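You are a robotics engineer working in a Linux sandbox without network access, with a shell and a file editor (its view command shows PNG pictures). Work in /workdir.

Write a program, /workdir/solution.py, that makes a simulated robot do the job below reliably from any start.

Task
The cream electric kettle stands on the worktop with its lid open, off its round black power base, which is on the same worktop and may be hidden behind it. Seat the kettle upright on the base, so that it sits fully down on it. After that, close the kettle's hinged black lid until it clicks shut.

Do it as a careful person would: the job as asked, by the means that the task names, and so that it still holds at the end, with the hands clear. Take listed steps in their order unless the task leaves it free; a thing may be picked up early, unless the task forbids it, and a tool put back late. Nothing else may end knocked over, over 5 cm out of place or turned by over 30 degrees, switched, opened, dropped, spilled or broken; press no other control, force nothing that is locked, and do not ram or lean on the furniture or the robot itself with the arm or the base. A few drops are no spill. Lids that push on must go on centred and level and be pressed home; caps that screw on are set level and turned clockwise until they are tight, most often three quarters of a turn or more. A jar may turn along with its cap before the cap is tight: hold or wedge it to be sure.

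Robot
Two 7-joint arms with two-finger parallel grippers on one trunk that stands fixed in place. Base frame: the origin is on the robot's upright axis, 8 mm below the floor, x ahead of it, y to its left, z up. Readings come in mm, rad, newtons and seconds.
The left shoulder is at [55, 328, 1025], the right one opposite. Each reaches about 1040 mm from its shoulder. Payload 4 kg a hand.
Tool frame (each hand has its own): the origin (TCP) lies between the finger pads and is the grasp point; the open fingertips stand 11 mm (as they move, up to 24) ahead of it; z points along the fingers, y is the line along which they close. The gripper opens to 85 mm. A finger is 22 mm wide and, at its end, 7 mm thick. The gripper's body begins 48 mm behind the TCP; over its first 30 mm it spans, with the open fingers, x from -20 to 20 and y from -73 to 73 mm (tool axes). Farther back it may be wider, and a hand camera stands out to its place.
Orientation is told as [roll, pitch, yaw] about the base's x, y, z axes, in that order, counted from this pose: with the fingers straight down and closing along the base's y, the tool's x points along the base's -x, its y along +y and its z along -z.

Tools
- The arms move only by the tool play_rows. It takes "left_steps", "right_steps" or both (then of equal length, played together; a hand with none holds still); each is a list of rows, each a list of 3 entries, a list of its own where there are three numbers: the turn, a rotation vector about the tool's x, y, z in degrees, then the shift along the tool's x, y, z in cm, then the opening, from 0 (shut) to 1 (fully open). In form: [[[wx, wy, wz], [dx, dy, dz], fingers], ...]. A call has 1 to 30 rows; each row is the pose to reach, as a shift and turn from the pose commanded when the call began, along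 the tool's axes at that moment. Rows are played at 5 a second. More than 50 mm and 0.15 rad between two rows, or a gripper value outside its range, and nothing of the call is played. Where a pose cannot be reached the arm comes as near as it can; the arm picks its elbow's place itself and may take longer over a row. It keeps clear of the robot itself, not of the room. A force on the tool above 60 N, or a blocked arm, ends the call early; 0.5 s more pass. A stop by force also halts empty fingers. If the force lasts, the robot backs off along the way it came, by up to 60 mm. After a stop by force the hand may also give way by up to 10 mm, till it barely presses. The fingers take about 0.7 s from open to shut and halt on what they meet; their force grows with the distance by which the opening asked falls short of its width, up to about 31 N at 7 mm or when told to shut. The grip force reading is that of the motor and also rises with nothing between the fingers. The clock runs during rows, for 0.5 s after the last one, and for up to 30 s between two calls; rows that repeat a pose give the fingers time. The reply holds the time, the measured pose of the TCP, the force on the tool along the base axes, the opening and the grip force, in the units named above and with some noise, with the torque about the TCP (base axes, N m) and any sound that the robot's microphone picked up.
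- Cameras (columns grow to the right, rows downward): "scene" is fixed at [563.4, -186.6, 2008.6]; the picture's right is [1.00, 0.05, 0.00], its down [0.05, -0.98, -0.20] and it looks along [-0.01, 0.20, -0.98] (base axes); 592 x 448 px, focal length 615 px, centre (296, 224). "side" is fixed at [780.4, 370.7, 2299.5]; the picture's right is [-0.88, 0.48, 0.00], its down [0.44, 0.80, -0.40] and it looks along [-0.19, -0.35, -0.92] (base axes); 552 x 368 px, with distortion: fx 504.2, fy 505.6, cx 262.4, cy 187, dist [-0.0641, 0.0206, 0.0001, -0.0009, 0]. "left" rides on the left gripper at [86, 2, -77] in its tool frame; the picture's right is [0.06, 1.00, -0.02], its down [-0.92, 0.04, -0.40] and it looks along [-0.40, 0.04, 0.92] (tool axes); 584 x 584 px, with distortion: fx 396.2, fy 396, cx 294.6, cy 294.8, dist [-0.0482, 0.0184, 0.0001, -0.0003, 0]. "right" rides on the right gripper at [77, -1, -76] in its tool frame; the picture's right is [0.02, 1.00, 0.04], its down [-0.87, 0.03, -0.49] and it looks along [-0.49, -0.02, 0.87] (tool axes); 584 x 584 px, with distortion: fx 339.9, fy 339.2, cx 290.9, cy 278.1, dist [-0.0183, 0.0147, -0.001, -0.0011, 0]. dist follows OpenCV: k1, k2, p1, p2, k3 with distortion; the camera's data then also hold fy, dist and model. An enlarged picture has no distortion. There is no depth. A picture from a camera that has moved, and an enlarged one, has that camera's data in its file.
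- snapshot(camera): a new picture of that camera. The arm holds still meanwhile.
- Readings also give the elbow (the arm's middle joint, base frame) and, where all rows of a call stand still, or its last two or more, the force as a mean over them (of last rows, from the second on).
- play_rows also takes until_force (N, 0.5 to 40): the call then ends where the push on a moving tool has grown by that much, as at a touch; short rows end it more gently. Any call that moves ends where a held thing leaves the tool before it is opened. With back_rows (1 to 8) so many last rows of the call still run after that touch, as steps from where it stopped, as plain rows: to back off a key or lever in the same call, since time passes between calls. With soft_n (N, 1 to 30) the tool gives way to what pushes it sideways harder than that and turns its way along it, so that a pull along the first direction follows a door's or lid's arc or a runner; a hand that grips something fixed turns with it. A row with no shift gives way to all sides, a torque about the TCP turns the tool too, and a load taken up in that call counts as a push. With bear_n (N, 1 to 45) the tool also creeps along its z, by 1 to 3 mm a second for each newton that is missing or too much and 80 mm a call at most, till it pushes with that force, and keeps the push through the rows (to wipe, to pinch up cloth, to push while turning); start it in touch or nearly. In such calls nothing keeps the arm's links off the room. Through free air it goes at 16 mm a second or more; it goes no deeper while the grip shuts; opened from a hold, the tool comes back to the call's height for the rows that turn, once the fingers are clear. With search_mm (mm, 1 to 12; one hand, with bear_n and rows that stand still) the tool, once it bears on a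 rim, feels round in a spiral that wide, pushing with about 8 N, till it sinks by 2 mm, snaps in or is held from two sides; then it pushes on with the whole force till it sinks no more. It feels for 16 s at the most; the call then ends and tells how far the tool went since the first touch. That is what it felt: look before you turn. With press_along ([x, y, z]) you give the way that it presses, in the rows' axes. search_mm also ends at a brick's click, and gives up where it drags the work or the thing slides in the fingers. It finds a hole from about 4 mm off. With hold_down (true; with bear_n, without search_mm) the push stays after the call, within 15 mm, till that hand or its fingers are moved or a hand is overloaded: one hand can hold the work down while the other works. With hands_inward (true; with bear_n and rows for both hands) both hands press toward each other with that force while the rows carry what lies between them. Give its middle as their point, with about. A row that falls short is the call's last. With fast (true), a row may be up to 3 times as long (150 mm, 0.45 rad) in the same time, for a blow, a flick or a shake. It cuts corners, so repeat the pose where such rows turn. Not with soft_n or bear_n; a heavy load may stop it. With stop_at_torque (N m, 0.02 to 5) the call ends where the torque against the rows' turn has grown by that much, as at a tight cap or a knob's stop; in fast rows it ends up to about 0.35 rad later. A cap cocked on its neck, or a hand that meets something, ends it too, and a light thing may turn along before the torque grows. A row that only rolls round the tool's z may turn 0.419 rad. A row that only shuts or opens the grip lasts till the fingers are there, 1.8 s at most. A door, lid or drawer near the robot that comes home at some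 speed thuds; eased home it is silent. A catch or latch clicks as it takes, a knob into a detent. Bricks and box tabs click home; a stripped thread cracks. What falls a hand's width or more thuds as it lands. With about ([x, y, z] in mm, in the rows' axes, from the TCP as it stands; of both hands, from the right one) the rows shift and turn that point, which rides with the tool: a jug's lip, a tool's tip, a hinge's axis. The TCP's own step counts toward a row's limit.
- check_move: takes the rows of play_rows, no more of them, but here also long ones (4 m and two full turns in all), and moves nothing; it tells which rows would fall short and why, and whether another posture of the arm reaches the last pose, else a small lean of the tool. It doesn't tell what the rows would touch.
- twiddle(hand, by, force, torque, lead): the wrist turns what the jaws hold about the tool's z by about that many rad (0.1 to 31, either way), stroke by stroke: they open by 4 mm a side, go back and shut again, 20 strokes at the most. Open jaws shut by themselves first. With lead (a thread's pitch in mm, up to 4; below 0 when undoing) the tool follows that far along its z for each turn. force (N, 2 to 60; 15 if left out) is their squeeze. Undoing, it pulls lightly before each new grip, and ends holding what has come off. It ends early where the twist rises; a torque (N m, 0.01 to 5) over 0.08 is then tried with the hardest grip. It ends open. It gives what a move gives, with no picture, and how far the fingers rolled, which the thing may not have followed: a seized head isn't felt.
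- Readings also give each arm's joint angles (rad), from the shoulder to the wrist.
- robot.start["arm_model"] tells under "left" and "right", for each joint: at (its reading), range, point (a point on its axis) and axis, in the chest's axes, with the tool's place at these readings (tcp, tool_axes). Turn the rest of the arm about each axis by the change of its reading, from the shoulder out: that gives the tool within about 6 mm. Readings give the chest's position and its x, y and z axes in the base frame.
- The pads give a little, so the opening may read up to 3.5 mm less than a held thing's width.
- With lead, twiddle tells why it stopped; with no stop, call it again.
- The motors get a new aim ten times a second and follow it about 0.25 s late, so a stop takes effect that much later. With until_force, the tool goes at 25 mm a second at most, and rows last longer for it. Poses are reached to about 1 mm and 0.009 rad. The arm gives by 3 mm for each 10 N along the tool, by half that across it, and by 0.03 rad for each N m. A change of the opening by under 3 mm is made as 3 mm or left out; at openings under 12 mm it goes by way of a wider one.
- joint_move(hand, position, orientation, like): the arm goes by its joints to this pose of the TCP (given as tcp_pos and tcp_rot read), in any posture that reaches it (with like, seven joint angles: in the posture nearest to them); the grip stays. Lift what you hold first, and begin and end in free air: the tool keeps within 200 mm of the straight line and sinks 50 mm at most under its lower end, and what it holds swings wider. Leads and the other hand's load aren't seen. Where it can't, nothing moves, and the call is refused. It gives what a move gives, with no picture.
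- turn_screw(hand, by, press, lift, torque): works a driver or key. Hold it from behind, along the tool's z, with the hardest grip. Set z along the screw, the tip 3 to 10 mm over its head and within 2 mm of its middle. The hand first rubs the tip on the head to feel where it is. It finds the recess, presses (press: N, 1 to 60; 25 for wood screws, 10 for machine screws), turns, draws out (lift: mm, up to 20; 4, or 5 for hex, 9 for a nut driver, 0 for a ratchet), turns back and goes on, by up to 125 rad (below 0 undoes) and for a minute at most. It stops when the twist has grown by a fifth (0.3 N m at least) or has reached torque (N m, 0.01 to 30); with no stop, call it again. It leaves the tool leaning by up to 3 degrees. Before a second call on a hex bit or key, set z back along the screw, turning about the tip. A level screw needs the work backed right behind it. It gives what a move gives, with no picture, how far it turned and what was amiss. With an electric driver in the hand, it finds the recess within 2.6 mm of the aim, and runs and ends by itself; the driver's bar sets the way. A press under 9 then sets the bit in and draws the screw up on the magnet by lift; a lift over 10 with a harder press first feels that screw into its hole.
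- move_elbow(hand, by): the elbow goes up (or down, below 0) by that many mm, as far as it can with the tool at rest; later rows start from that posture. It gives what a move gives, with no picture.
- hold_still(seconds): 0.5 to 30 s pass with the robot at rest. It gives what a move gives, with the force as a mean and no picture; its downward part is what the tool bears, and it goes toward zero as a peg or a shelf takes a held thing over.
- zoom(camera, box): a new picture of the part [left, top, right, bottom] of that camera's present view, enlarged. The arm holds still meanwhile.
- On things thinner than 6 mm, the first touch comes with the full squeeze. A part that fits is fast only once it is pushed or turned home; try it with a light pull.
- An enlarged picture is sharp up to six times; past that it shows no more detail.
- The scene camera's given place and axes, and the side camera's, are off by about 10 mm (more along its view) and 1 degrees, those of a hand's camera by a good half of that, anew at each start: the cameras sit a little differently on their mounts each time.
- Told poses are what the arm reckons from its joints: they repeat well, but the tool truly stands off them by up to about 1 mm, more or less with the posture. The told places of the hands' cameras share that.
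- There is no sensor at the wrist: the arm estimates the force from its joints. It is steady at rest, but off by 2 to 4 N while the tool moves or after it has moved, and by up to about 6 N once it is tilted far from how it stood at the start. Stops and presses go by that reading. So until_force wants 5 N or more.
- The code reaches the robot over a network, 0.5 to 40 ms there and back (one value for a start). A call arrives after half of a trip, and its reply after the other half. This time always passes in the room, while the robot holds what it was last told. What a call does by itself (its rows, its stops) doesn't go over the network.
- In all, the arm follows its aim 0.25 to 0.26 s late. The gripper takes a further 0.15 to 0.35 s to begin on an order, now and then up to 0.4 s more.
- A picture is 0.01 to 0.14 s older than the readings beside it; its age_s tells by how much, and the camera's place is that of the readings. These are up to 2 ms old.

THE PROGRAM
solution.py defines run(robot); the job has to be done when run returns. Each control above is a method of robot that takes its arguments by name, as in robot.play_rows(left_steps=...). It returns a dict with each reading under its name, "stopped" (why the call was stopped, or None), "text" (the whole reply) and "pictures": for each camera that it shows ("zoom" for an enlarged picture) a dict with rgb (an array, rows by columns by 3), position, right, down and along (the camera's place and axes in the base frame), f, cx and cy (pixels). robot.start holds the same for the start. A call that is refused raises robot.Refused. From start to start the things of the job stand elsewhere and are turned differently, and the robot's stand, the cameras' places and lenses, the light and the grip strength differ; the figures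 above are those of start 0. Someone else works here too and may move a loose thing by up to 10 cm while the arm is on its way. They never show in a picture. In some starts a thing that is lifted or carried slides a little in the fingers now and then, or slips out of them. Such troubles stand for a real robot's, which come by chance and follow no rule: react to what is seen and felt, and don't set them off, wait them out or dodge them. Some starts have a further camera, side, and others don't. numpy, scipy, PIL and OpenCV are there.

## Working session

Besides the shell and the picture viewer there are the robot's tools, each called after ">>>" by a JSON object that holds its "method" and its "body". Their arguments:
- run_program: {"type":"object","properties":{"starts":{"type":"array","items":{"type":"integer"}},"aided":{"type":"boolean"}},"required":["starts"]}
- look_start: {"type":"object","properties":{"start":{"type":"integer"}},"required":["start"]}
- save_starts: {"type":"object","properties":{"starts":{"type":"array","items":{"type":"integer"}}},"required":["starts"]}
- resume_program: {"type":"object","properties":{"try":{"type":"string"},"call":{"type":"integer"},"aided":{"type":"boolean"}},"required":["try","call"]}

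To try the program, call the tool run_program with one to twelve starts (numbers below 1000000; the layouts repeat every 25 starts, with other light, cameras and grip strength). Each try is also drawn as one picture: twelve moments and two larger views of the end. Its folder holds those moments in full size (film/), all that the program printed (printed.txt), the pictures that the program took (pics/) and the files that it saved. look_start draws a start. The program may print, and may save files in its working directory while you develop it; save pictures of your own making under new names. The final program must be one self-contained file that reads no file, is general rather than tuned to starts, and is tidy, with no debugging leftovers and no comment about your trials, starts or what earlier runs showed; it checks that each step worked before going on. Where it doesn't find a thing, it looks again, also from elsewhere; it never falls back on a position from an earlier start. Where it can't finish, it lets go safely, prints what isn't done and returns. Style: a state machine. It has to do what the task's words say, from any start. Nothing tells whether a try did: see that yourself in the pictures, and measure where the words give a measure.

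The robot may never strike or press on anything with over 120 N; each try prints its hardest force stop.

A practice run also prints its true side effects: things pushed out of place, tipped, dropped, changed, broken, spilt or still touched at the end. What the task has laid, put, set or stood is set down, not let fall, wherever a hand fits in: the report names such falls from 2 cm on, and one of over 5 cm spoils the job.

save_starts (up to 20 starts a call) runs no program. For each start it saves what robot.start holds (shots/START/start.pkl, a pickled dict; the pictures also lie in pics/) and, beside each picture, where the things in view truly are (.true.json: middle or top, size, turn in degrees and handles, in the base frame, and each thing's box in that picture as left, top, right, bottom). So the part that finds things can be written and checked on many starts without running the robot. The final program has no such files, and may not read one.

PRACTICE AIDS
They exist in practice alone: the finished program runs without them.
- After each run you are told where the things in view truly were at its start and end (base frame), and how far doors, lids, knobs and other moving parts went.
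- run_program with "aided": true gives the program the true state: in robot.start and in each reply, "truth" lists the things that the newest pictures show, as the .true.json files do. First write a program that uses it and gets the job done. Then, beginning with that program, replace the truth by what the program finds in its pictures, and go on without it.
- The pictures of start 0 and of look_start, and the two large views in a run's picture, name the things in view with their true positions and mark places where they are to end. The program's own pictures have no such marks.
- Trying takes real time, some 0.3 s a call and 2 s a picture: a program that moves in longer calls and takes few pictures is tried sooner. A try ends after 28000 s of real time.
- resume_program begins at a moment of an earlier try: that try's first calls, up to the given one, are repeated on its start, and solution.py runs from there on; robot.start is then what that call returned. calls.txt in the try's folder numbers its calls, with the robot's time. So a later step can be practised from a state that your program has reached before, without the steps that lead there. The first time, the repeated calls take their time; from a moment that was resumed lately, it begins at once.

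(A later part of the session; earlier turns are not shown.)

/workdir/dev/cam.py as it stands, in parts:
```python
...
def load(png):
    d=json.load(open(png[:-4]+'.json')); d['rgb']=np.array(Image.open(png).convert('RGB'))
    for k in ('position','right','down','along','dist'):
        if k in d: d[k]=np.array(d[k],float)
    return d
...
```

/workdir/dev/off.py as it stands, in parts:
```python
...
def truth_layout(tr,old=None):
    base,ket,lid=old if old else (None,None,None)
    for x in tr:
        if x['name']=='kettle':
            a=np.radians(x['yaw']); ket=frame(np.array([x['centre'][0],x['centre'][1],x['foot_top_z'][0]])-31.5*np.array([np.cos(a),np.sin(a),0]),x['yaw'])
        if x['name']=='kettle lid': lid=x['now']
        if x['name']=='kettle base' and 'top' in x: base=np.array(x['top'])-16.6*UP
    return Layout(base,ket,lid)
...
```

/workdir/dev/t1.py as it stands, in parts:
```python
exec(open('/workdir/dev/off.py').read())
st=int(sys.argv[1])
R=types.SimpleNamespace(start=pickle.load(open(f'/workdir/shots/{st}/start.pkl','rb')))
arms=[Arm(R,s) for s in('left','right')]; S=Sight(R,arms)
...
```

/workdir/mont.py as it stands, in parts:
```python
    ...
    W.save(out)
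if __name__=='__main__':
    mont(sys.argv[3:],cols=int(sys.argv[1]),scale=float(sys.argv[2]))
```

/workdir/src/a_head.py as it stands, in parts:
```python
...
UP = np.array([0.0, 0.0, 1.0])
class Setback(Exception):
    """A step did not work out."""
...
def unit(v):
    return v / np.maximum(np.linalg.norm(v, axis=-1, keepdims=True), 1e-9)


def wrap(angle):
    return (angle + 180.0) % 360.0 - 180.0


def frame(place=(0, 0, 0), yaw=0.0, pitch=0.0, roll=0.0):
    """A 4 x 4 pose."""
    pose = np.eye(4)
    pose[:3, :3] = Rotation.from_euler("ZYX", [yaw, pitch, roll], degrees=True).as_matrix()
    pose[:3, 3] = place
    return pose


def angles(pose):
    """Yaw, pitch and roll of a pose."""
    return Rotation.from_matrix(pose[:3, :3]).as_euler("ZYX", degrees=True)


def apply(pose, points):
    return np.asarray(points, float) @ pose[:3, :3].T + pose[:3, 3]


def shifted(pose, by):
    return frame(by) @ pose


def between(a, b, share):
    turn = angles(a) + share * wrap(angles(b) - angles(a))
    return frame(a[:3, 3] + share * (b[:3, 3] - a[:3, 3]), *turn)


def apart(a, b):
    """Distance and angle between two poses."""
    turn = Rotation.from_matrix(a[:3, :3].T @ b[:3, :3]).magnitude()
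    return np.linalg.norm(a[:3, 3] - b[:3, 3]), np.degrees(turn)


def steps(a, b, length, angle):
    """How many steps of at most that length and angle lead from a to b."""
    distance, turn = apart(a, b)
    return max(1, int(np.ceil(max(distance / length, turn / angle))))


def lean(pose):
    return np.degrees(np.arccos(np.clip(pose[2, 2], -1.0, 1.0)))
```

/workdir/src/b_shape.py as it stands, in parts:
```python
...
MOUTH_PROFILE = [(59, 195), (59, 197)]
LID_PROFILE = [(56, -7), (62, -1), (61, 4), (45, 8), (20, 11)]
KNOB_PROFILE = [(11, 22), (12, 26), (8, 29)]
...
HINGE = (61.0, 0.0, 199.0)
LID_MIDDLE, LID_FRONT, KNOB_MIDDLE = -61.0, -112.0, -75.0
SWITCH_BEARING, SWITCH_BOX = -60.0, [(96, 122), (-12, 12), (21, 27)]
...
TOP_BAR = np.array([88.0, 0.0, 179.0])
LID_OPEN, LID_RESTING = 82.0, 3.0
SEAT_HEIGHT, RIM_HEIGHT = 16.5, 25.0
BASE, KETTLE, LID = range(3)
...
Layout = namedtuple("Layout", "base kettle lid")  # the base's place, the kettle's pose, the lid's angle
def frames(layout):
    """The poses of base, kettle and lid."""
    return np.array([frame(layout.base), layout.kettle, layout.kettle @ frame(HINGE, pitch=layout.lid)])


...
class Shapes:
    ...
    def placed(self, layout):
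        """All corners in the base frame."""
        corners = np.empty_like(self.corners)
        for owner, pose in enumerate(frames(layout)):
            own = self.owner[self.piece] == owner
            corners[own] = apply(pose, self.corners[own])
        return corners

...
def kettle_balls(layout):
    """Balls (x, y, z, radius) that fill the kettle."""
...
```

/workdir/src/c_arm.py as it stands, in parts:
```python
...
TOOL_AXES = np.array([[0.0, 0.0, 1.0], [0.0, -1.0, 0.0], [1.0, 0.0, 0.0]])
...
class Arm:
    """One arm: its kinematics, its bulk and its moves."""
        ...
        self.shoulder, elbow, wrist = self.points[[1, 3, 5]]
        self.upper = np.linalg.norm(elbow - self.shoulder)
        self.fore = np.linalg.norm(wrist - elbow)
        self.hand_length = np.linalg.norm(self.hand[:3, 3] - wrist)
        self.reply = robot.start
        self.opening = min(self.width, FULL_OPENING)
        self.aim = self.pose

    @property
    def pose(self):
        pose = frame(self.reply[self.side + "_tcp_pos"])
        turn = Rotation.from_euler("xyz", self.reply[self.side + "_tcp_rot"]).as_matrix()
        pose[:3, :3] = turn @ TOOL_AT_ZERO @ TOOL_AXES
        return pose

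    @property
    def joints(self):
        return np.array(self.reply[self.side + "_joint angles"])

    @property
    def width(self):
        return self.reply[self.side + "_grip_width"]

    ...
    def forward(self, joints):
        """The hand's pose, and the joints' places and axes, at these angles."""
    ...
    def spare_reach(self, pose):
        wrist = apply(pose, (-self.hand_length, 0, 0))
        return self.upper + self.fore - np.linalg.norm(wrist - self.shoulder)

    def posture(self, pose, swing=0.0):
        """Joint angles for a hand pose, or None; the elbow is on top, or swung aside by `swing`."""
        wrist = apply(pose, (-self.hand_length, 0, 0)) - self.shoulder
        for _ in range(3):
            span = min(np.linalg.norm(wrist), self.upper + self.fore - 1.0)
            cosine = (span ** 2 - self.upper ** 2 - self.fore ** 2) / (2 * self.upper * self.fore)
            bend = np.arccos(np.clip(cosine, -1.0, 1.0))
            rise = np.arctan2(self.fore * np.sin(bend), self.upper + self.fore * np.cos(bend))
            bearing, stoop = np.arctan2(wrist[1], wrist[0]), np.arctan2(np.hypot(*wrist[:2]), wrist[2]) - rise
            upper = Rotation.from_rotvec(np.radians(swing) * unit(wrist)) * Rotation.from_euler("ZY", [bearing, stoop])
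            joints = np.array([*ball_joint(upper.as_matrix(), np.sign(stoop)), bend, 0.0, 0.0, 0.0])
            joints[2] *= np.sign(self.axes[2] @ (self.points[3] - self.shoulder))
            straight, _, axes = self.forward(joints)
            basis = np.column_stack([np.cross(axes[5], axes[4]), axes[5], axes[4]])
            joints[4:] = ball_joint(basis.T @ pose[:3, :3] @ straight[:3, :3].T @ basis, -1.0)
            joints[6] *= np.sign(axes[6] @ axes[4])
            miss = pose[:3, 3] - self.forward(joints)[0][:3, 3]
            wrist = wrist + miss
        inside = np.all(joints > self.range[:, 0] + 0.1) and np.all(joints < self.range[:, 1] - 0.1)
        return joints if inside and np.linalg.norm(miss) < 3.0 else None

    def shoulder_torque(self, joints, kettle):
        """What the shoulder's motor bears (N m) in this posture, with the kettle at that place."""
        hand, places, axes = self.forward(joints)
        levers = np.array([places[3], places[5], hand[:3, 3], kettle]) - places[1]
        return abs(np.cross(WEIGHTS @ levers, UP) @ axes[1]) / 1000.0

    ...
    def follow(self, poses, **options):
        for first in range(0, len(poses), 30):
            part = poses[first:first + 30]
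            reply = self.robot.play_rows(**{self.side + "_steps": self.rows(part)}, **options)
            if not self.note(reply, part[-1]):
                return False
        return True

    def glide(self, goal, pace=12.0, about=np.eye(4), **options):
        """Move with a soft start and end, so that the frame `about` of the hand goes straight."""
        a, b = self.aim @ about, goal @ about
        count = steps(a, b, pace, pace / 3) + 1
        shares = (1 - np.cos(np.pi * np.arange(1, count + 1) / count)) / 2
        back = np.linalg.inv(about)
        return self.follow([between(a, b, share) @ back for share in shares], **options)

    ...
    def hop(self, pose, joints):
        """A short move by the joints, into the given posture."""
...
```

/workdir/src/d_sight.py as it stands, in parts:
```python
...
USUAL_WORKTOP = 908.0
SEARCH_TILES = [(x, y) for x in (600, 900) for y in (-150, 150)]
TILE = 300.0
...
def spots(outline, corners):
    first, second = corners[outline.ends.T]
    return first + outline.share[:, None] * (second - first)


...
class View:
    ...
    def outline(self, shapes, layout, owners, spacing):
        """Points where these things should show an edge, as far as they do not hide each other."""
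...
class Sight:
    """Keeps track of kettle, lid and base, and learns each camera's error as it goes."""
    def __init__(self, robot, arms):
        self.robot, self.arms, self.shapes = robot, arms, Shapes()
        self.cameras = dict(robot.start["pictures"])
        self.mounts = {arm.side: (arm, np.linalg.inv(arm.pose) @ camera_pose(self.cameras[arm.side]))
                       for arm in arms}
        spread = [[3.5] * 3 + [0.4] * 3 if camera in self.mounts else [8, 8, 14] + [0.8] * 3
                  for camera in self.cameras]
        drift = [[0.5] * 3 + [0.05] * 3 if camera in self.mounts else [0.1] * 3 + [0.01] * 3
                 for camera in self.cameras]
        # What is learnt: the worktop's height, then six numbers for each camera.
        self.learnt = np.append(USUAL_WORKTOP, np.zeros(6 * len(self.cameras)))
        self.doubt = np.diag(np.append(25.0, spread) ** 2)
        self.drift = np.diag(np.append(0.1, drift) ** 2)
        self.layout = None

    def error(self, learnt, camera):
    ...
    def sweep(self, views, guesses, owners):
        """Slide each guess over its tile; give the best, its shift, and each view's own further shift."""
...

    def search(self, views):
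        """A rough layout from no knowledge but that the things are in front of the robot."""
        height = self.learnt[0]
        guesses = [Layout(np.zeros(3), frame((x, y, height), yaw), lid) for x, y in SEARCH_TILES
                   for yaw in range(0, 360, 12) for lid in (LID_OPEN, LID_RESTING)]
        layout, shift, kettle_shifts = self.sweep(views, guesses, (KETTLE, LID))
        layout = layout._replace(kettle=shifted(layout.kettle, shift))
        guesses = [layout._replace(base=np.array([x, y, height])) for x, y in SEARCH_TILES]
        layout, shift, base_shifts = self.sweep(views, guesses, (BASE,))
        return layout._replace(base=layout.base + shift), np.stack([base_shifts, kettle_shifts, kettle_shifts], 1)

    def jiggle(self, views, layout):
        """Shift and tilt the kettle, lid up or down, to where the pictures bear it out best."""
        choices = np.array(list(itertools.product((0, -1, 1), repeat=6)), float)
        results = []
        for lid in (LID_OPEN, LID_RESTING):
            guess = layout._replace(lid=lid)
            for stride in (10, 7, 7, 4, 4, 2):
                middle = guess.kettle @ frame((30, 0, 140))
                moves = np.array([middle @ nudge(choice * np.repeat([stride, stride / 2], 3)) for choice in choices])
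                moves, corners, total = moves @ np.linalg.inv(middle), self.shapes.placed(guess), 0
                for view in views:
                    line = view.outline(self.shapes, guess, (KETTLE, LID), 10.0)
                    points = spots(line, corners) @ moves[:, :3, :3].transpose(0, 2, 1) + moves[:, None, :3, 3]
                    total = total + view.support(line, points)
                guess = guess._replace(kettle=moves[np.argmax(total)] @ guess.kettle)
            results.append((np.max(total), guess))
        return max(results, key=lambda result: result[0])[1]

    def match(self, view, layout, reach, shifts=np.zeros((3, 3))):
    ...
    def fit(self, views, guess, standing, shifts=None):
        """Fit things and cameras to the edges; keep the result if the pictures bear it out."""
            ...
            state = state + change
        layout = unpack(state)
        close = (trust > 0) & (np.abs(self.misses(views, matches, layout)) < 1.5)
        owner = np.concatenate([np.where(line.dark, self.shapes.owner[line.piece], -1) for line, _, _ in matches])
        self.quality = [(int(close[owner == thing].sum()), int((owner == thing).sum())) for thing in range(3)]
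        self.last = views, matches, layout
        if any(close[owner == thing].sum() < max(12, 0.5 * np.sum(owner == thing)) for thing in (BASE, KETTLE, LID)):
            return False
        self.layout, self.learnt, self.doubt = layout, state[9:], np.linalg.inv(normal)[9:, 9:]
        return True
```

View /workdir/pics/m.png

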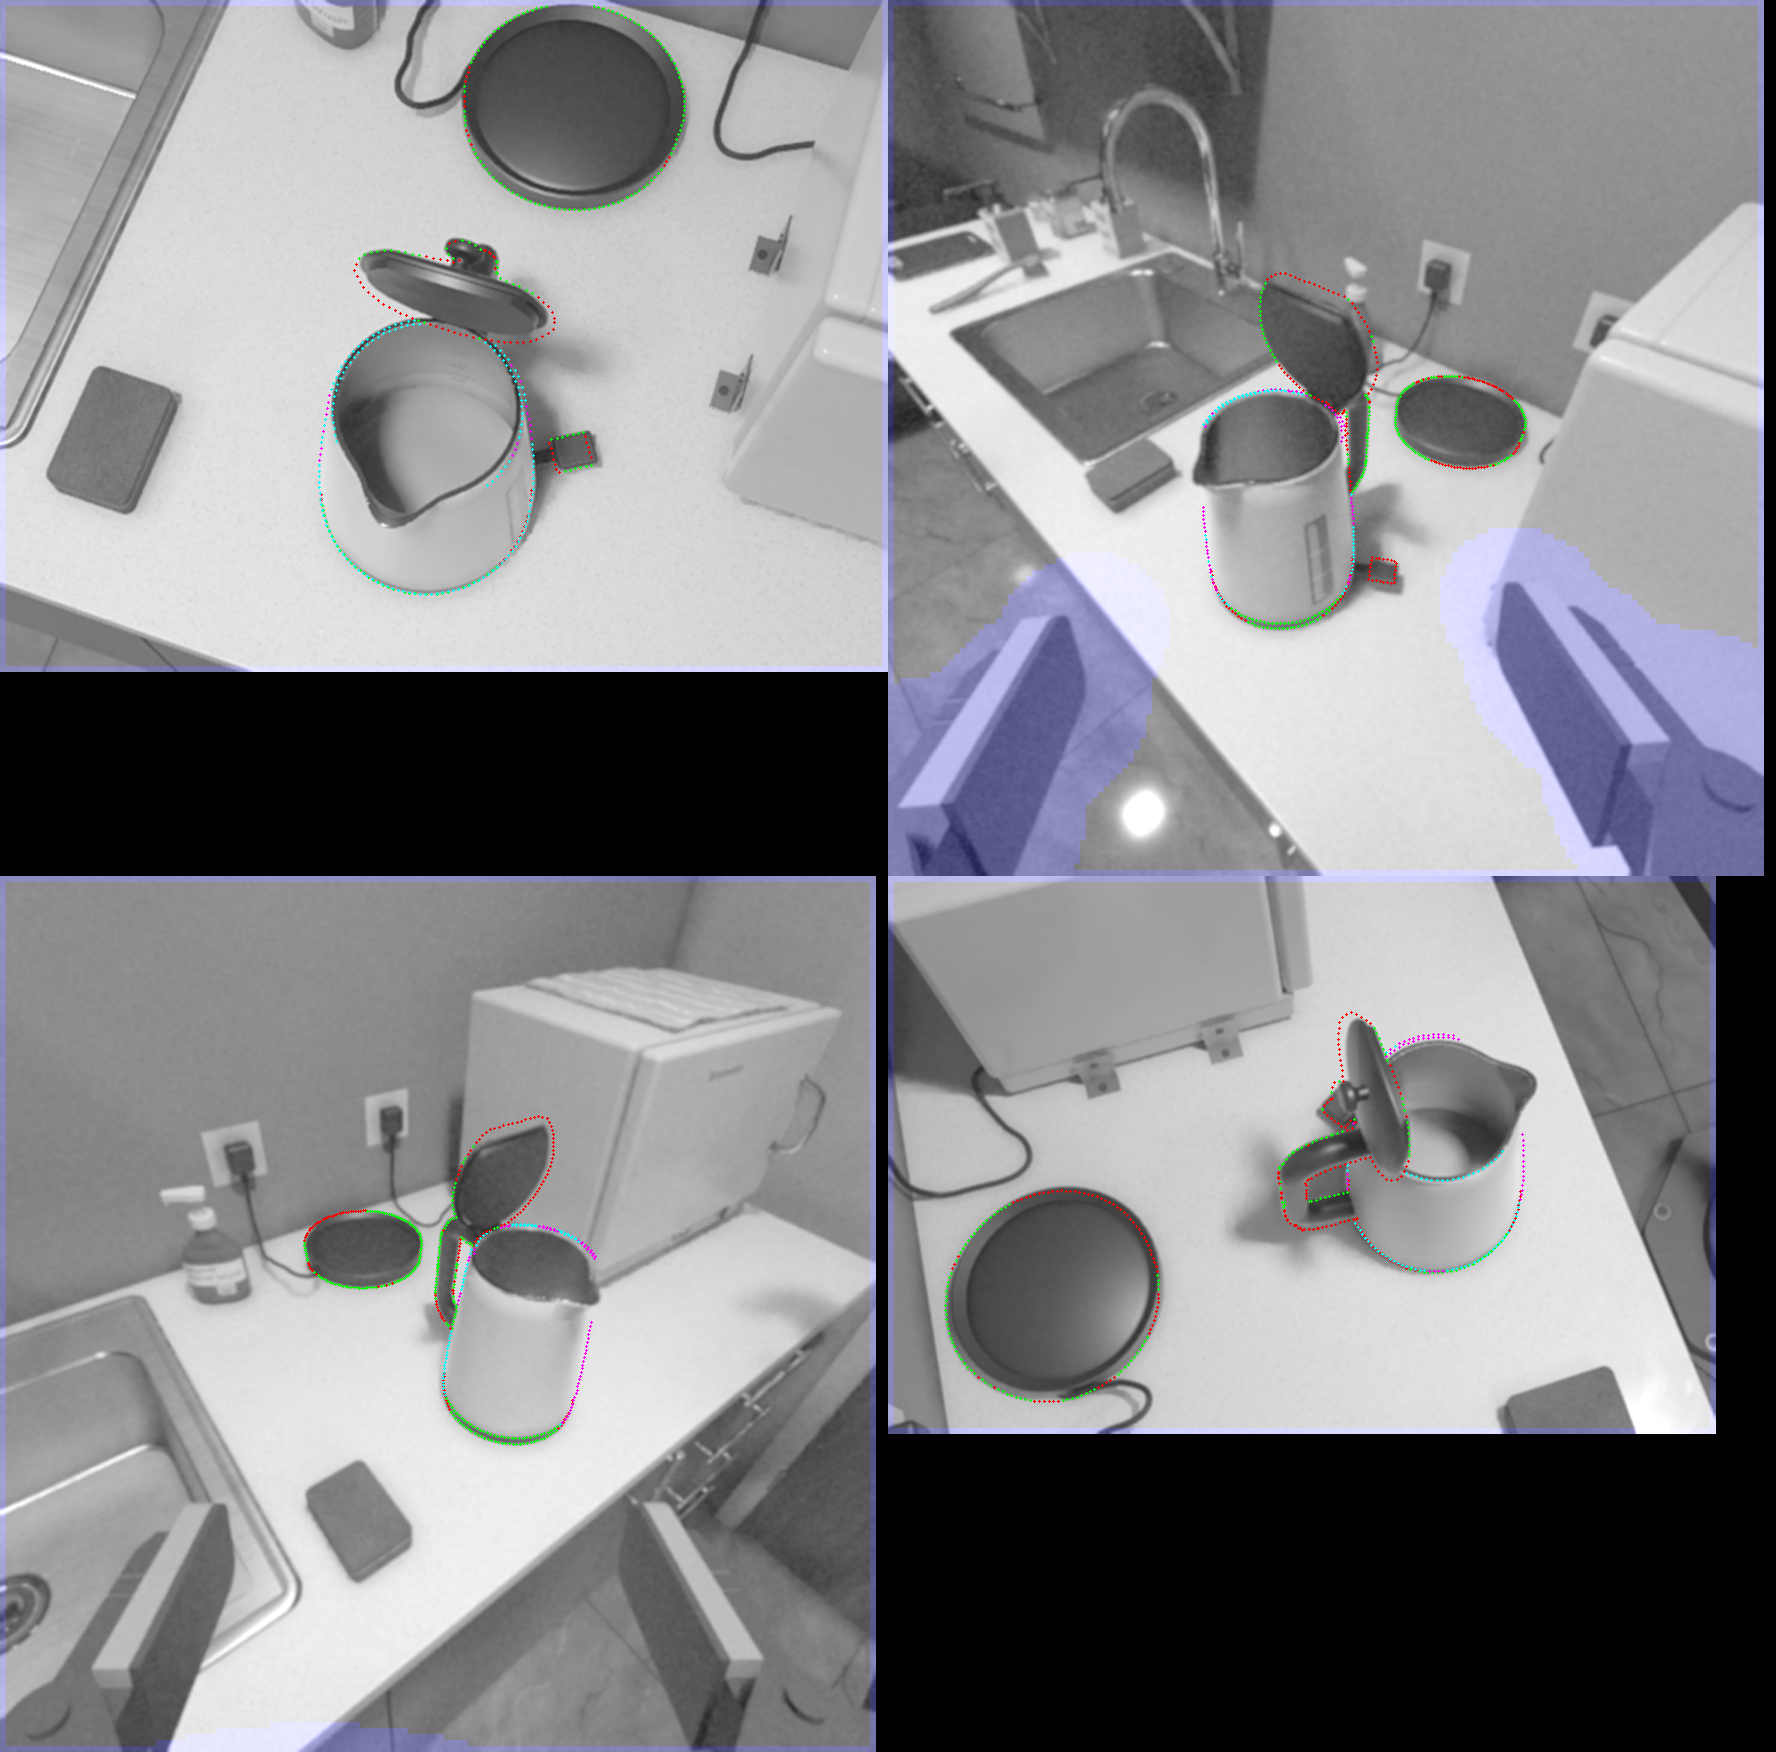

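```bash
cd /workdir && python3 - <<'E'
s=open('src/c_arm.py').read()
s=s.replace('''            joints[2] *= np.sign(self.axes[2] @ (self.points[3] - self.shoulder))
''','''            joints[[0, 2]] *= np.sign([self.axes[0] @ UP, self.axes[2] @ (self.points[3] - self.shoulder)])
''')
s=s.replace('''    @property
    def force(self):
        return np.array(self.reply[self.side + "_wrist_force"])

''','''    @property
    def clicked(self):
        return "click" in str(self.reply.get("heard"))

''')
open('src/c_arm.py','w').write(s.rstrip('\n')+'\n\n\n')
s=open('src/b_shape.py').read()
s=s.replace('[(56, -7), (62, -1), (61, 4), (45, 8), (20, 11)]','[(53, -5), (58, 0), (57, 4), (45, 8), (20, 11)]').replace('-61.0, -112.0, -75.0','-61.0, -106.0, -75.0')
open('src/b_shape.py','w').write(s)
s=open('src/d_sight.py').read().rstrip('\n')
s+='''

    def look(self, expected=None, standing=False):
        """Find the things where they are expected or else anywhere; tell whether they were found."""
        if expected is not None:
            corners = self.shapes.placed(expected)
            views = self.views(np.vstack([corners + shift for shift in 25 * np.vstack([np.eye(3), -np.eye(3)])]))
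            if views and self.fit(views, self.jiggle(views, expected), standing):
                return True
        views = self.views(np.array(list(itertools.product(*SEARCH_SPACE))) + self.learnt[0] * UP)
        if not views:
            return False
        guess, shifts = self.search(views, expected)
        if self.layout is None:
            return self.fit(views, guess, standing, shifts)
        return self.fit(views, self.jiggle(views, guess), standing)


'''
s=s.replace('''    def search(self, views):''','''    def search(self, views, expected):''')
s=s.replace('''        layout, shift, kettle_shifts = self.sweep(views, guesses, (KETTLE, LID))''','''        layout, shift, kettle_shifts = self.sweep(views, guesses + [expected] * bool(expected), (KETTLE, LID))''')
s=s.replace('''SEARCH_TILES =''','''SEARCH_SPACE = [(430, 1090), (-300, 300), (0, 290)]
SEARCH_TILES =''')
s=s.replace('''        return max(results, key=lambda result: result[0])[1]
''','''        best = max(results, key=lambda result: result[0])[1]
        return max([best._replace(lid=lid) for lid in np.linspace(LID_RESTING, LID_OPEN, 14)],
                   key=lambda guess: self.support(views, guess))

    def support(self, views, layout):
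        corners = self.shapes.placed(layout)
        lines = [view.outline(self.shapes, layout, (KETTLE, LID), 10.0) for view in views]
        return sum(view.support(line, spots(line, corners)) for view, line in zip(views, lines))
''')
open('src/d_sight.py','w').write(s)
E
cat > src/e_plan.py <<'E'
# ---------------------------------------------------------------- planning

STANDOFF = 100.0
CARRY_LIFT, TURN_LIFT = RIM_HEIGHT + 13.0, 15.0
SHOULDER_STRENGTH = 36.3  # N m
# Poses of the left hand (place, yaw, pitch, roll) that overlook the worktop; it waits in the first.
LOOKOUTS = [((430, 270, 1290), -42, 20, 0), ((430, 320, 1220), -60, 24, 70),
            ((400, 210, 1260), -22, 27, -70), ((470, 210, 1400), -38, 35, 0)]

# A way to move the kettle: the hand's pose in its frame, where it ends, and the elbow's swing there.
Move = namedtuple("Move", "worth arm grip goal swing onto_base")


def lookout(arm, number=0):
    place, yaw, pitch, roll = LOOKOUTS[number]
    return frame(np.multiply(place, (1, arm.sign, 1)), yaw * arm.sign, pitch, roll * arm.sign)


def hook(offset):
    """The hand on the handle's top bar, in the kettle's frame, jaws closing vertically.

    At offset 0 the fingers would point along the bar; the camera is on the outer side.
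    """
    bar = TOP_BAR + (0.3 * max(0.0, abs(offset) - 90), 0, 0)
    return frame(bar, 180 + offset, 0, -90 * np.sign(offset)) @ frame((-5, 0, 0))


def backed(pose, by):
    return pose @ frame((-by, 0, 0))


def upright(pose, height):
    return frame((*pose[:2, 3], height), angles(pose)[0])


class Planner:
    """Chooses grips and ways that the arms can manage without meeting anything."""

    def __init__(self, arms, sight):
        self.arms, self.sight = arms, sight

    def solids(self):
        """Boxes to keep out of: all but the lane in which kettle and base were found."""
        far, top = np.inf, self.sight.learnt[0]
        if self.sight.layout is None:
            return [((520, -far, -far), (far, far, top + 360))]
        kettle, base = self.sight.first.kettle[:3, 3], self.sight.first.base
        back = max(base[0] + 100, self.sight.layout.base[0] + 100, kettle[0] + 350)
        return [((420, -far, -far), (far, far, top + 40)),
                ((590, -far, -far), (far, min(kettle[1] - 185, base[1] - 150), top + 360)),
                ((base[0] - 20, base[1] + 150, -far), (far, far, top + 190)),
                ((back, -far, -far), (far, far, far))]

    def room(self, arm, joints, all_there=True):
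        """The least gap from an arm in this posture to the solids, and to the kettle and the other arm."""
        balls = arm.balls(joints)
        gaps = [np.linalg.norm(balls[:, :3] - np.clip(balls[:, :3], low, high), axis=1)
                for low, high in self.solids()]
        if all_there:
            others = np.vstack([other.balls() for other in self.arms if other is not arm]
                               + [kettle_balls(layout) for layout in [self.sight.layout] if layout])
            gaps.append(np.min(np.linalg.norm(balls[:, None, :3] - others[:, :3], axis=2) - others[:, 3], axis=1))
        return np.min(gaps - balls[:, 3])

    def ease(self, arm, poses, swing=0.0, all_there=False):
        """How easily an arm holds all these poses, up to 40; not above 0 where it cannot."""
        least = min(40.0, *[arm.spare_reach(pose) - 6.0 for pose in poses])
        for pose in poses:
            joints = arm.posture(pose, swing) if least > 0 else None
            if joints is None:
                return 0.0
            play = np.minimum(joints - arm.range[:, 0], arm.range[:, 1] - joints)[[0, 1, 4, 5, 6]].min()
            least = min(least, 200 * (play - 0.1), 200 * (-joints[5] - 0.1), 2 * self.room(arm, joints, all_there))
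        return least

    def leg(self, arm, a, b, gap):
        """Hops from a to b that keep that gap, or None."""
        count = steps(a, b, 150, 35)
        hops, before = [], arm.joints if a is arm.aim else arm.posture(a)
        for share in np.arange(1, count + 1) / count:
            pose = between(a, b, share)
            joints = arm.posture(pose)
            if joints is None or any(self.room(arm, q) < gap for q in np.linspace(before, joints, 8)[1:]):
                return None
            hops.append((pose, joints))
            before = joints
        return hops

    def route(self, arm, goal):
        """Hops that take an empty hand to the goal."""
        def near(pose):
            return [[], [backed(pose, 100)], [shifted(pose, 120 * UP)], [shifted(backed(pose, 100), 220 * UP)]]

        joints = arm.posture(goal)
        if joints is None:
            raise Setback("the %s arm cannot reach its goal" % arm.side)
        gap = min(25.0, self.room(arm, arm.joints) - 3, self.room(arm, joints) - 3)
        ways = [[arm.aim] + out + middle + into + [goal]
                for out, middle, into in itertools.product(near(arm.aim), ([], [lookout(arm)]), near(goal))]
        for way in sorted(ways, key=lambda way: sum(apart(a, b)[0] + 30 for a, b in zip(way, way[1:]))):
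            legs = list(itertools.takewhile(bool, (self.leg(arm, a, b, gap) for a, b in zip(way, way[1:]))))
            if len(legs) == len(way) - 1:
                return sum(legs, [])
        raise Setback("the %s arm has no free way" % arm.side)

    def spare_strength(self, arm, kettle, grip, swing):
        joints = arm.posture(kettle @ grip, swing)
        return 0.0 if joints is None else SHOULDER_STRENGTH - arm.shoulder_torque(joints, kettle[:3, 3])

    def handling(self, move, kettle):
        """The move, worth no more than taking or leaving the kettle there with its grip is easy."""
        hand = kettle @ move.grip
        return move._replace(worth=min(move.worth, self.ease(move.arm, [hand, backed(hand, STANDOFF)])))

    def landings(self, hold):
        """Ways for this hold to end on the base; neither handle nor switch may point at the wall."""
        arm, grip, found = hold.arm, hold.grip, []
        for yaw in range(105, 241, 9):
            goal = frame(self.sight.layout.base + SEAT_HEIGHT * UP, yaw)
            for swing in (0, 25, -25, 45, -45, 60, -60):
                ease = self.ease(arm, [goal @ grip, backed(goal @ grip, STANDOFF)], swing)
                strength = 15 * self.spare_strength(arm, goal, grip, swing) if ease > 0 else 0
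                worth = min(hold.worth, ease, strength) * (1 - abs(yaw - 180) / 700 - abs(swing) / 500)
                found.append(Move(worth, arm, grip, goal, swing, True))
                if strength > 40:
                    break
        return [move for move in found if move.worth > 0]

    def best(self, start, moves):
        """The most worthy of these moves whose whole way from start is free, or None."""
        for move in sorted(moves, key=lambda move: -move.worth):
            way = [between(start, move.goal, share) @ move.grip for share in np.linspace(0, 1, 7)]
            if min(move.worth, self.ease(move.arm, way[:5]), self.ease(move.arm, way[4:], move.swing)) > 0:
                return move
        return None

    def seating(self, start, holds, landings):
        picks = [self.handling(hold, start).worth for hold in holds]
        return self.best(start, [move._replace(worth=min(pick, move.worth) + 0.1 * max(pick, move.worth))
                                 for pick, moves in zip(picks, landings) if pick > 0 for move in moves])

    def next_move(self):
        """Onto the base if that is easy, else a turn on the worktop that makes it so."""
        base, start, _ = self.sight.layout
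        holds = [Move(40 - 0.4 * abs(abs(offset) - 78), arm, hook(offset), None, 0, False)
                 for arm in self.arms for offset in (70, -70, 82, -82, 94, -94, 105, -105)]
        landings = [self.landings(hold) for hold in holds]
        options = [self.seating(start, holds, landings)]
        if options[0] is None or options[0].worth < 15:
            free = np.linalg.norm(self.sight.first.kettle[:3, 3] - base) > 215
            place = upright(self.sight.first.kettle if free else start, base[2])[:3, 3]
            picks = [self.handling(hold, start) for hold in holds]
            for yaw in range(75, 226, 15):
                turned = frame(place, yaw)
                turn = self.best(start, [self.handling(pick, turned)._replace(goal=turned)
                                         for pick in picks if pick.worth > 0])
                after = turn and self.seating(turned, holds, landings)
                if after:
                    options.append(turn._replace(worth=0.5 * min(turn.worth, after.worth) + 0.1 * after.worth))
        if not any(options):
            raise Setback("handle or base is out of reach")
        return max(filter(None, options), key=lambda move: move.worth)

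    def stroke(self, strokes):
        """The arm and the stroke, out of these pairs of hand poses, that suit each other best."""
        def worth(option):
            arm, (start, end) = option
            ease = min(self.ease(arm, [start], all_there=True), self.ease(arm, [end]), 30.0)
            distance, turn = apart(arm.aim, start)
            return ease / (1 + distance / 2000 + turn / 1000)

        arm, stroke = max(itertools.product(self.arms, strokes), key=worth)
        if worth((arm, stroke)) <= 0:
            raise Setback("the lid is out of reach")
        return arm, stroke


E
cat > src/f_job.py <<'E'
# --------------------------------------------------------------- the states

HOOK_OPENING = 50.0
BAR_WIDTHS = (17.0, 36.0)
MOST_SETBACKS, MOST_STATES = 7, 150


class Job:
    """Each state is a method that acts, checks the result and returns the next state."""

    def __init__(self, robot):
        self.arms = [Arm(robot, side) for side in ("left", "right")]
        self.sight = Sight(robot, self.arms)
        self.planner = Planner(self.arms, self.sight)
        self.move = None      # the move for which a hand is at the handle
        self.grip = None      # that hand's pose in the kettle's frame, while it holds it
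        self.legs = 0
        self.untouched = True
        self.clicked = False

    # What the states share.

    @property
    def layout(self):
        return self.sight.layout

    @property
    def seated(self):
        if self.layout is None:
            return False
        off = self.layout.kettle[:3, 3] - self.layout.base - SEAT_HEIGHT * UP
        return np.hypot(*off[:2]) < 5.0 and abs(off[2]) < 3.0 and lean(self.layout.kettle) < 1.8

    @property
    def shut(self):
        return self.layout is not None and self.layout.lid < (8.0 if self.clicked else 0.0)

    def look(self, kettle=None):
        """Look at the things; where they are not found, look again from elsewhere with an idle hand."""
        expected = self.layout if kettle is None else self.layout._replace(kettle=kettle)
        idle = [arm for arm in self.arms if apart(arm.aim, lookout(arm))[0] < 140]
        for number in (3, 1, None):
            if self.sight.look(expected, self.untouched):
                return
            for arm in idle if number else ():
                self.travel(arm, lookout(arm, number))
        raise Setback("kettle or base was not found")

    def travel(self, arm, goal):
        if steps(arm.aim, goal, 3, 2) > 1:
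            for pose, joints in self.planner.route(arm, goal):
                arm.hop(pose, joints)

    def unmoved(self, before):
        """Look, and tell whether the kettle is still where it was."""
        self.look()
        return steps(before, self.layout.kettle, 12, 6) == 1

    def close_in(self, arm, goal):
        """Take a hand near the kettle, watching it; tell whether it stayed in place."""
        kettle = self.layout.kettle
        for other in self.arms:
            if other is not arm:
                self.travel(other, lookout(other))
        for pose, joints in self.planner.route(arm, goal):
            arm.hop(pose, joints)
            if apart(pose, goal)[0] < 200 and not self.unmoved(kettle):
                return False
        return True

    def bring(self, kettle, pace, **options):
        """Move the held kettle to this pose, then see how it lies in the hand."""
        arm = self.move.arm
        done = arm.glide(kettle @ self.grip, pace, np.linalg.inv(self.grip), **options)
        if arm.width < BAR_WIDTHS[0]:
            self.grip = None
            raise Setback("the kettle slipped out of the hand")
        self.look(arm.pose @ np.linalg.inv(self.grip))
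        self.grip = np.linalg.inv(self.layout.kettle) @ arm.aim
        if steps(self.grip, self.move.grip, 20, 20) > 1:
            raise Setback("the kettle slid too far in the hand")
        return done

    def let_go(self, opening):
        arm, self.move, self.grip = self.move.arm, None, None
        arm.grip(opening)
        if not arm.glide(backed(arm.aim, STANDOFF), 10, until_force=14):
            raise Setback("the hand caught on its way out of the handle")

    def set_down(self):
        """Stand the held kettle on the worktop, clear of the base."""
        arm, base, about = self.move.arm, self.layout.base, np.linalg.inv(self.grip)
        rest = upright(arm.aim @ about, base[2])
        if np.linalg.norm(rest[:3, 3] - base) < 215:
            rest[:2, 3] = base[:2] + 215 * unit(self.sight.first.kettle[:2, 3] - base[:2])
            for kettle in (arm.aim @ about, rest):
                arm.glide(upright(kettle, base[2] + CARRY_LIFT) @ self.grip, 10, about)
        arm.glide(shifted(rest, -UP) @ self.grip, 4, about, until_force=20)

    def withdraw(self):
        """Leave the kettle standing and take both hands clear."""
        if self.grip is not None and self.move.arm.width > BAR_WIDTHS[0]:
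            self.set_down()
        if self.move:
            self.let_go(min(HOOK_OPENING, self.move.arm.width + 30))
        for arm in self.arms:
            self.travel(arm, lookout(arm))

    # The states.

    def unfold(self):
        """Turn each wrist over, out at the side, so that the hand faces the worktop."""
        for arm in self.arms:
            if arm.aim[0, 3] > 380:
                arm.glide(shifted(arm.aim, (370 - arm.aim[0, 3], 0, 0)), 25)
            for joints in np.linspace(arm.joints, arm.posture(lookout(arm)), 4)[1:]:
                arm.hop(arm.forward(joints)[0], joints)
        return self.survey

    def survey(self):
        """Look from three pairs of places, which also shows how the cameras sit."""
        found = 0
        for number in (0, 1, 2, 3, 0, 1):
            for arm in self.arms:
                self.travel(arm, lookout(arm, number))
            found += self.sight.look(self.layout, self.untouched)
            if found == 3:
                return self.decide
        raise Setback("kettle or base was not found")

    def decide(self):
        if not self.seated:
            return self.approach
        if self.layout.lid > 45:
            return self.tip_lid
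        return self.finish if self.shut else self.press_lid

    def approach(self):
        move = self.planner.next_move()
        move.arm.grip(HOOK_OPENING)
        if not self.close_in(move.arm, backed(self.layout.kettle @ move.grip, STANDOFF)):
            return self.decide
        self.move = move
        return self.grasp

    def grasp(self):
        arm = self.move.arm
        for gap in (45, 0):
            kettle = self.layout.kettle
            if not arm.glide(backed(kettle @ self.move.grip, gap), until_force=12):
                raise Setback("the hand met something on its way into the handle")
            if not self.unmoved(kettle):
                self.let_go(HOOK_OPENING)
                self.look()
                return self.decide
        self.untouched = False
        arm.grip(0)
        if not BAR_WIDTHS[0] < arm.width < BAR_WIDTHS[1]:
            raise Setback("the fingers missed the handle")
        self.grip, self.legs = np.linalg.inv(self.layout.kettle) @ arm.aim, 0
        return self.carry

    def carry(self):
        """One leg of the way: level and high enough first, then on toward the goal."""
        base, kettle, _ = self.layout
        if self.move.onto_base:
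            self.follow_base()
        height = base[2] + (CARRY_LIFT if self.move.onto_base or np.hypot(*(kettle[:2, 3] - base[:2])) < 190
                            else TURN_LIFT)
        here, hover = upright(kettle, height), upright(self.move.goal, height)
        self.legs += 1
        tolerance = 2.0 + 0.2 * self.legs if self.move.onto_base else 12.0
        if steps(kettle, hover, tolerance, tolerance) == 1:
            return self.lower
        if self.legs > 14:
            raise Setback("the kettle could not be brought over its place")
        sunk = height - kettle[2, 3] + 77 * np.sin(np.radians(lean(kettle)))
        if self.legs == 1 or (sunk > 7 and self.move.onto_base):
            self.bring(here, 6)
            return self.carry
        target = between(here, hover, 1 / steps(here, hover, 120, 60))
        self.swing_elbow(target)
        if not self.bring(target, 12):
            raise Setback("the arm was stopped while it carried the kettle")
        return self.carry

    def follow_base(self):
        """Keep the move's goal on the base; plan the landing anew if that has been moved."""
        move, seat = self.move, self.layout.base + SEAT_HEIGHT * UP
        if np.linalg.norm(seat - move.goal[:3, 3]) > 10:
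            move = self.planner.best(self.layout.kettle, self.planner.landings(move._replace(worth=40.0)))
            if move is None:
                raise Setback("the base was moved out of this grip's reach")
        self.move = move._replace(goal=frame(seat, angles(move.goal)[0]))

    def swing_elbow(self, target):
        """Far out, the shoulder bears the kettle only with the elbow swung aside."""
        arm = self.move.arm
        if self.planner.spare_strength(arm, target, self.grip, 0) < 3.0:
            joints = arm.posture(arm.aim, self.move.swing)
            if joints is not None and np.abs(joints - arm.joints).max() < 2.2:
                for like in np.linspace(arm.joints, joints, 1 + round(np.abs(joints - arm.joints).max() / 0.25))[1:]:
                    arm.hop(arm.aim, like)

    def lower(self):
        self.bring(shifted(self.move.goal, -1.5 * UP), 4, until_force=20)
        if self.move.onto_base and np.hypot(*(self.layout.kettle[:2, 3] - self.layout.base[:2])) > 6:
            return self.carry
        return self.release

    def release(self):
        self.let_go(HOOK_OPENING)
        self.look()
        return self.decide

    def tip_lid(self):
        """Push the upright lid from behind with the shut fingers, so that it swings down."""
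        kettle = self.layout.kettle
        arm, (start, end) = self.planner.stroke(
            [[kettle @ frame((x, 0, 245), 180 + offset, pitch) @ frame((-15, 0, 0)) for x in (135, 25)]
             for offset in range(-90, 91, 15) for pitch in (10, 25)])
        arm.grip(0)
        if self.close_in(arm, start):
            arm.glide(end, 6, until_force=10)
            arm.glide(shifted(between(start, arm.aim, 0.8), 35 * UP))
            self.look()
            if self.layout.lid > 45:
                raise Setback("the lid did not swing down")
        return self.decide

    def press_lid(self):
        """Bear down on the knob with the side of the shut fingers, harder each time, till it clicks."""
        def over(lid, height, yaw, pitch):
            knob = apply(frames(self.layout._replace(lid=lid))[LID], (KNOB_MIDDLE, 0, KNOB_PROFILE[-1][1]))
            return frame(knob + height * UP, yaw, pitch) @ frame((-8, 0, 11))

        arm, (start, end) = self.planner.stroke(
            [[over(self.layout.lid, 35, yaw, pitch), over(0, -4, yaw, pitch)]
             for yaw in range(-90, 46, 15) for pitch in (5, 15, 25)])
        arm.grip(0)
        if self.close_in(arm, start):
            arm.glide(end, 4, until_force=12)
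            for force in (10, 16, 24, 33, 44):
                if arm.clicked:
                    break
                down = TOOL_AXES @ arm.aim[:3, :3].T @ -UP
                arm.follow([arm.aim] * 12, bear_n=force, press_along=down.tolist())
            self.clicked = arm.clicked
            arm.glide(start)
            self.look()
            if not self.shut:
                raise Setback("the lid did not click shut")
        return self.decide

    def finish(self):
        self.withdraw()
        self.look()
        return None if self.seated and self.shut else self.decide

    def recover(self):
        self.withdraw()
        if self.layout is None:
            return self.survey
        self.look()
        return self.decide

    def give_up(self):
        self.withdraw()


def run(robot):
    job = Job(robot)
    state, setbacks = job.unfold, 0
    for count in itertools.count():
        if state is None or setbacks > MOST_SETBACKS + 2:
            break
        if setbacks >= MOST_SETBACKS or count >= MOST_STATES:
            state = job.give_up
        try:
            state = state()
        except (Setback, robot.Refused) as trouble:
            print("Setback in %s: %s" % (state.__name__, trouble))
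            state, setbacks = job.recover, setbacks + 1
    print("The kettle is seated on its base." if job.seated else "Not done: the kettle is not seated on its base.")
    print("The lid is shut." if job.shut else "Not done: the lid has not clicked shut.")
E
python3 - <<'E'
s=open('/workdir/src/d_sight.py').read()
s=s.replace("        self.layout = None\n","        self.layout = self.first = None\n")
s=s.replace("np.linalg.inv(normal)[9:, 9:]\n","np.linalg.inv(normal)[9:, 9:]\n        self.first = self.first or layout\n")
open('/workdir/src/d_sight.py','w').write(s)
E
cat > dev/trace.py <<'E'


# ---- development tracing
import pickle, time
np.set_printoptions(precision=1,suppress=True,linewidth=200)
CRUTCH=False
def _tl(tr,old):
    base,ket,lid=old if old else (None,None,None); T={x['name']:x for x in tr}
    if 'kettle' in T:
        x=T['kettle'];a=np.radians(x['yaw']); ket=frame(np.array([x['centre'][0],x['centre'][1],x['foot_top_z'][0] if x['tilt']==0 else x['centre'][2]-98])-31.5*np.array([np.cos(a),np.sin(a),0]),x['yaw']); _tl.tilt=x['tilt']
    if 'kettle lid' in T: lid=T['kettle lid']['now']
    for x in tr:
        if x['name']=='kettle base': base=np.array(x['top'])-16.6*UP if 'top' in x else np.array(x['centre'])-12*UP
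    return Layout(base,ket,lid)
class _Robot:
    def __init__(s,r): s.r=r; s.start=r.start; s.Refused=r.Refused; s.shots=[]; s.T=None
    def __getattr__(s,n):
        def call(**k):
            try: L=getattr(s.r,n)(**k)
            except s.Refused as e: print('    REFUSED',n,e); raise
            if n=='zoom':
                s.shots.append((k['camera'],L['pictures']['zoom'],L.get('truth')))
                if 'truth' in L: s.T=_tl(L['truth'],s.T)
            else:
                h=k.get('hand') or ('left' if 'left_steps' in k else 'right')
                if n=='play_rows' or L['stopped'] or L.get('heard'): print('   ',n[:4],h,L['t'],L[h+'_tcp_pos'],'F',L[h+'_wrist_force'],'w',L[h+'_grip_width'],L[h+'_grip_force'],np.array(L[h+'_joint angles']),L['stopped'] or '',L.get('heard',''),'OOR' if 'out of reach' in L['text'] else '', L['text'].split('chest axes')[-1].split('\n',1)[-1] if 'bear_n' in k else '')
            return L
        return call
_views,_look,_fit,_run,_next=Sight.views,Sight.look,Sight.fit,run,Planner.next_move
def views(s,region):
    s.robot.shots=[]; v=_views(s,region); s.rec.append(dict(shots=s.robot.shots,middle=region.mean(0))); return v
def look(s,expected=None,standing=False):
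    s.rec=[]; t=time.process_time(); ok=_look(s,expected,standing); T=s.robot.T; n=s.n=getattr(s,'n',-1)+1
    pickle.dump(dict(rec=s.rec,balls=np.vstack([a.balls() for a in s.arms]),expected=expected and tuple(expected),standing=standing,truth=T and tuple(T)),open('look%02d.pkl'%n,'wb'))
    L=s.last[2]; txt='  look %d %s x%d %s %.1fs'%(n,ok,len(s.rec),s.quality,time.process_time()-t)
    if T:
        txt+=' ERR base %s ket %s yaw %.1f lean %.1f/%s lid %.1f/%.1f'%(L.base-T.base,L.kettle[:3,3]-T.kettle[:3,3],wrap(angles(L.kettle)[0]-angles(T.kettle)[0]),lean(L.kettle),_tl.tilt,L.lid,T.lid)
        if CRUTCH: s.layout=T; s.first=s.first or T; ok=True
    else: txt+=' base %s ket %s yaw %.1f lean %.1f lid %.1f'%(L.base,L.kettle[:3,3],angles(L.kettle)[0],lean(L.kettle),L.lid)
    print(txt); return ok
def next_move(s):
    t=time.process_time(); m=_next(s); print('  PLAN %.1f'%m.worth,m.arm.side,'offset %.0f'%wrap(angles(m.grip)[0]-180),'from',s.sight.layout.kettle[:3,3],'%.0f'%angles(s.sight.layout.kettle)[0],'to',m.goal[:3,3],'%.0f'%angles(m.goal)[0],'swing',m.swing,'%.1fs'%(time.process_time()-t)); return m
Sight.views,Sight.look,Planner.next_move=views,look,next_move
def _state(name):
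    f=getattr(Job,name)
    def g(s): print(name.upper()); return f(s)
    g.__name__=name; setattr(Job,name,g)
for _n in 'unfold survey approach grasp carry lower release tip_lid press_lid finish recover give_up'.split(): _state(_n)
def run(robot):
    pickle.dump({k:v for k,v in robot.start.items()},open('start.pkl','wb')); _run(_Robot(robot))
E
cat > mk.sh <<'E'
#!/bin/bash
# mk.sh [trace|crutch]
cd /workdir; cat src/a_head.py src/b_shape.py src/c_arm.py src/d_sight.py src/e_plan.py src/f_job.py > solution.py
[ "$1" = trace ] && cat dev/trace.py >> solution.py
[ "$1" = crutch ] && sed 's/^CRUTCH=False/CRUTCH=True/' dev/trace.py >> solution.py
python3 -c "import ast;ast.parse(open('solution.py').read())"; wc -l solution.py
E
chmod +x mk.sh
cat > dev/t_plan.py <<'E'
exec(open('/workdir/dev/off.py').read())
exec(compile(open('/workdir/src/e_plan.py').read(),'e_plan','exec'))
def setup(st):
    R=types.SimpleNamespace(start=pickle.load(open(f'/workdir/shots/{st}/start.pkl','rb')))
    arms=[Arm(R,s) for s in('left','right')]; S=Sight(R,arms); T=None
    for f in glob.glob(f'/workdir/shots/{st}/pics/*.true.json'):
        j=json.load(open(f)); T=truth_layout(j if isinstance(j,list) else j.get('things',j),T)
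    S.layout=S.first=T; S.learnt[0]=T.base[2]
    for A in arms: put(A,lookout(A))
    return arms,S,Planner(arms,S)
def put(A,pose,swing=0,w=None):
    A.reply=dict(A.reply); A.aim=pose; A.reply[A.side+'_joint angles']=A.posture(pose,swing)
    if w is not None: A.reply[A.side+'_grip_width']=w
def desc(m): return '%s w%.0f off%.0f yaw%.0f sw%d%s'%(m.arm.side,m.worth,wrap(angles(m.grip)[0]-180),angles(m.goal)[0]%360,m.swing,'' if m.onto_base else ' TURN')
def simulate(arms,S,P):
    out=[]
    def go(A,goal,w):
        for B in arms:
            if B is not A and steps(B.aim,lookout(B),3,2)>1: P.route(B,lookout(B)); put(B,lookout(B))
        A.reply[A.side+'_grip_width']=w; out.append('(%d hops)'%len(P.route(A,goal))); put(A,goal)
    try:
        for i in range(3):
            m=P.next_move(); out.append(desc(m)); go(m.arm,backed(S.layout.kettle@m.grip,STANDOFF),50)
            S.layout=S.layout._replace(kettle=m.goal); put(m.arm,backed(m.goal@m.grip,STANDOFF),m.swing)
            if m.onto_base: break
        else: raise Setback('loop')
        k=S.layout.kettle
        A,(a,b)=P.stroke([[k @ frame((x, 0, 245), 180 + o, p) @ frame((-15, 0, 0)) for x in (135, 25)] for o in range(-90, 91, 15) for p in (10, 25)])
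        out.append('tip %s %.0f/%.0f'%(A.side,wrap(angles(a)[0]-angles(k)[0]-180),angles(a)[1])); go(A,a,0); put(A,shifted(between(a,b,.8),35*UP)); S.layout=S.layout._replace(lid=3.)
        kn=apply(frames(S.layout)[LID],(KNOB_MIDDLE,0,29))
        A,(a,b)=P.stroke([[frame(kn+h*UP,y,p)@frame((-8,0,11)) for h in(35,-7)] for y in range(-90,46,15) for p in (5,15,25)])
        out.append('press %s %.0f/%.0f'%(A.side,*angles(a)[:2])); go(A,a,0); go(A,lookout(A),0)
    except Setback as e: out.append('FAIL '+str(e))
    return ' '.join(out)
if __name__=='__main__':
  for st in map(int,sys.argv[1:]):
    arms,S,P=setup(st); t=time.time()
    for n in (1,2,3,0,1,2):
        for A in arms: P.route(A,lookout(A,n)); put(A,lookout(A,n))
    print(st,simulate(arms,S,P),'%.0fs'%(time.time()-t),flush=True)
E
export OMP_NUM_THREADS=1; python3 dev/t_plan.py 0 1 2 3 4 5 6 > /tmp/a.txt 2>&1 & python3 dev/t_plan.py 7 8 9 10 11 12 13 > /tmp/b.txt 2>&1; wait; cat /tmp/a.txt /tmp/b.txt
```

```text
0 right w34 off94 yaw123 sw0 (5 hops) tip right 60/10 (4 hops) press right 0/5 (1 hops) (5 hops) 1s
1 left w20 off94 yaw105 sw60 (3 hops) tip left 60/10 (4 hops) press left -15/5 (1 hops) (4 hops) 1s
2 left w33 off82 yaw114 sw60 (3 hops) tip left 60/10 (4 hops) press left 0/5 (1 hops) (4 hops) 1s
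3 left w14 off94 yaw75 sw0 TURN (3 hops) right w24 off70 yaw132 sw-60 (5 hops) tip right 45/10 FAIL the right arm has no free way 2s
4 left w40 off-82 yaw213 sw0 (6 hops) tip left -60/10 (4 hops) press left -30/5 (1 hops) (4 hops) 1s
5 right w31 off94 yaw123 sw-45 (5 hops) tip right 60/10 (4 hops) press right 0/5 (1 hops) (5 hops) 1s
6 left w35 off-94 yaw222 sw0 (5 hops) tip left -60/10 (4 hops) press left -15/5 (1 hops) (4 hops) 1s
7 right w38 off70 yaw141 sw0 (5 hops) tip right 60/10 (3 hops) press right 15/5 (1 hops) (5 hops) 1s
8 left w40 off-70 yaw195 sw0 (6 hops) tip left -60/10 (3 hops) press left -45/5 (1 hops) (4 hops) 1s
9 left w18 off105 yaw75 sw0 TURN (3 hops) right w36 off70 yaw132 sw-25 (5 hops) tip right 60/10 (3 hops) press right 0/5 (1 hops) (6 hops) 3s
10 left w39 off-82 yaw195 sw-25 (6 hops) tip left -60/10 (4 hops) press left -45/5 (1 hops) (4 hops) 1s
11 left w34 off-94 yaw204 sw-25 (7 hops) tip left -60/10 (4 hops) press left -30/5 (1 hops) (4 hops) 1s
12 left w38 off-70 yaw195 sw-25 (6 hops) tip left -60/10 (3 hops) press left -45/5 (1 hops) (4 hops) 1s
13 left w32 off94 yaw114 sw25 (6 hops) tip left 60/10 (4 hops) press left 0/5 (1 hops) (4 hops) 1s
```

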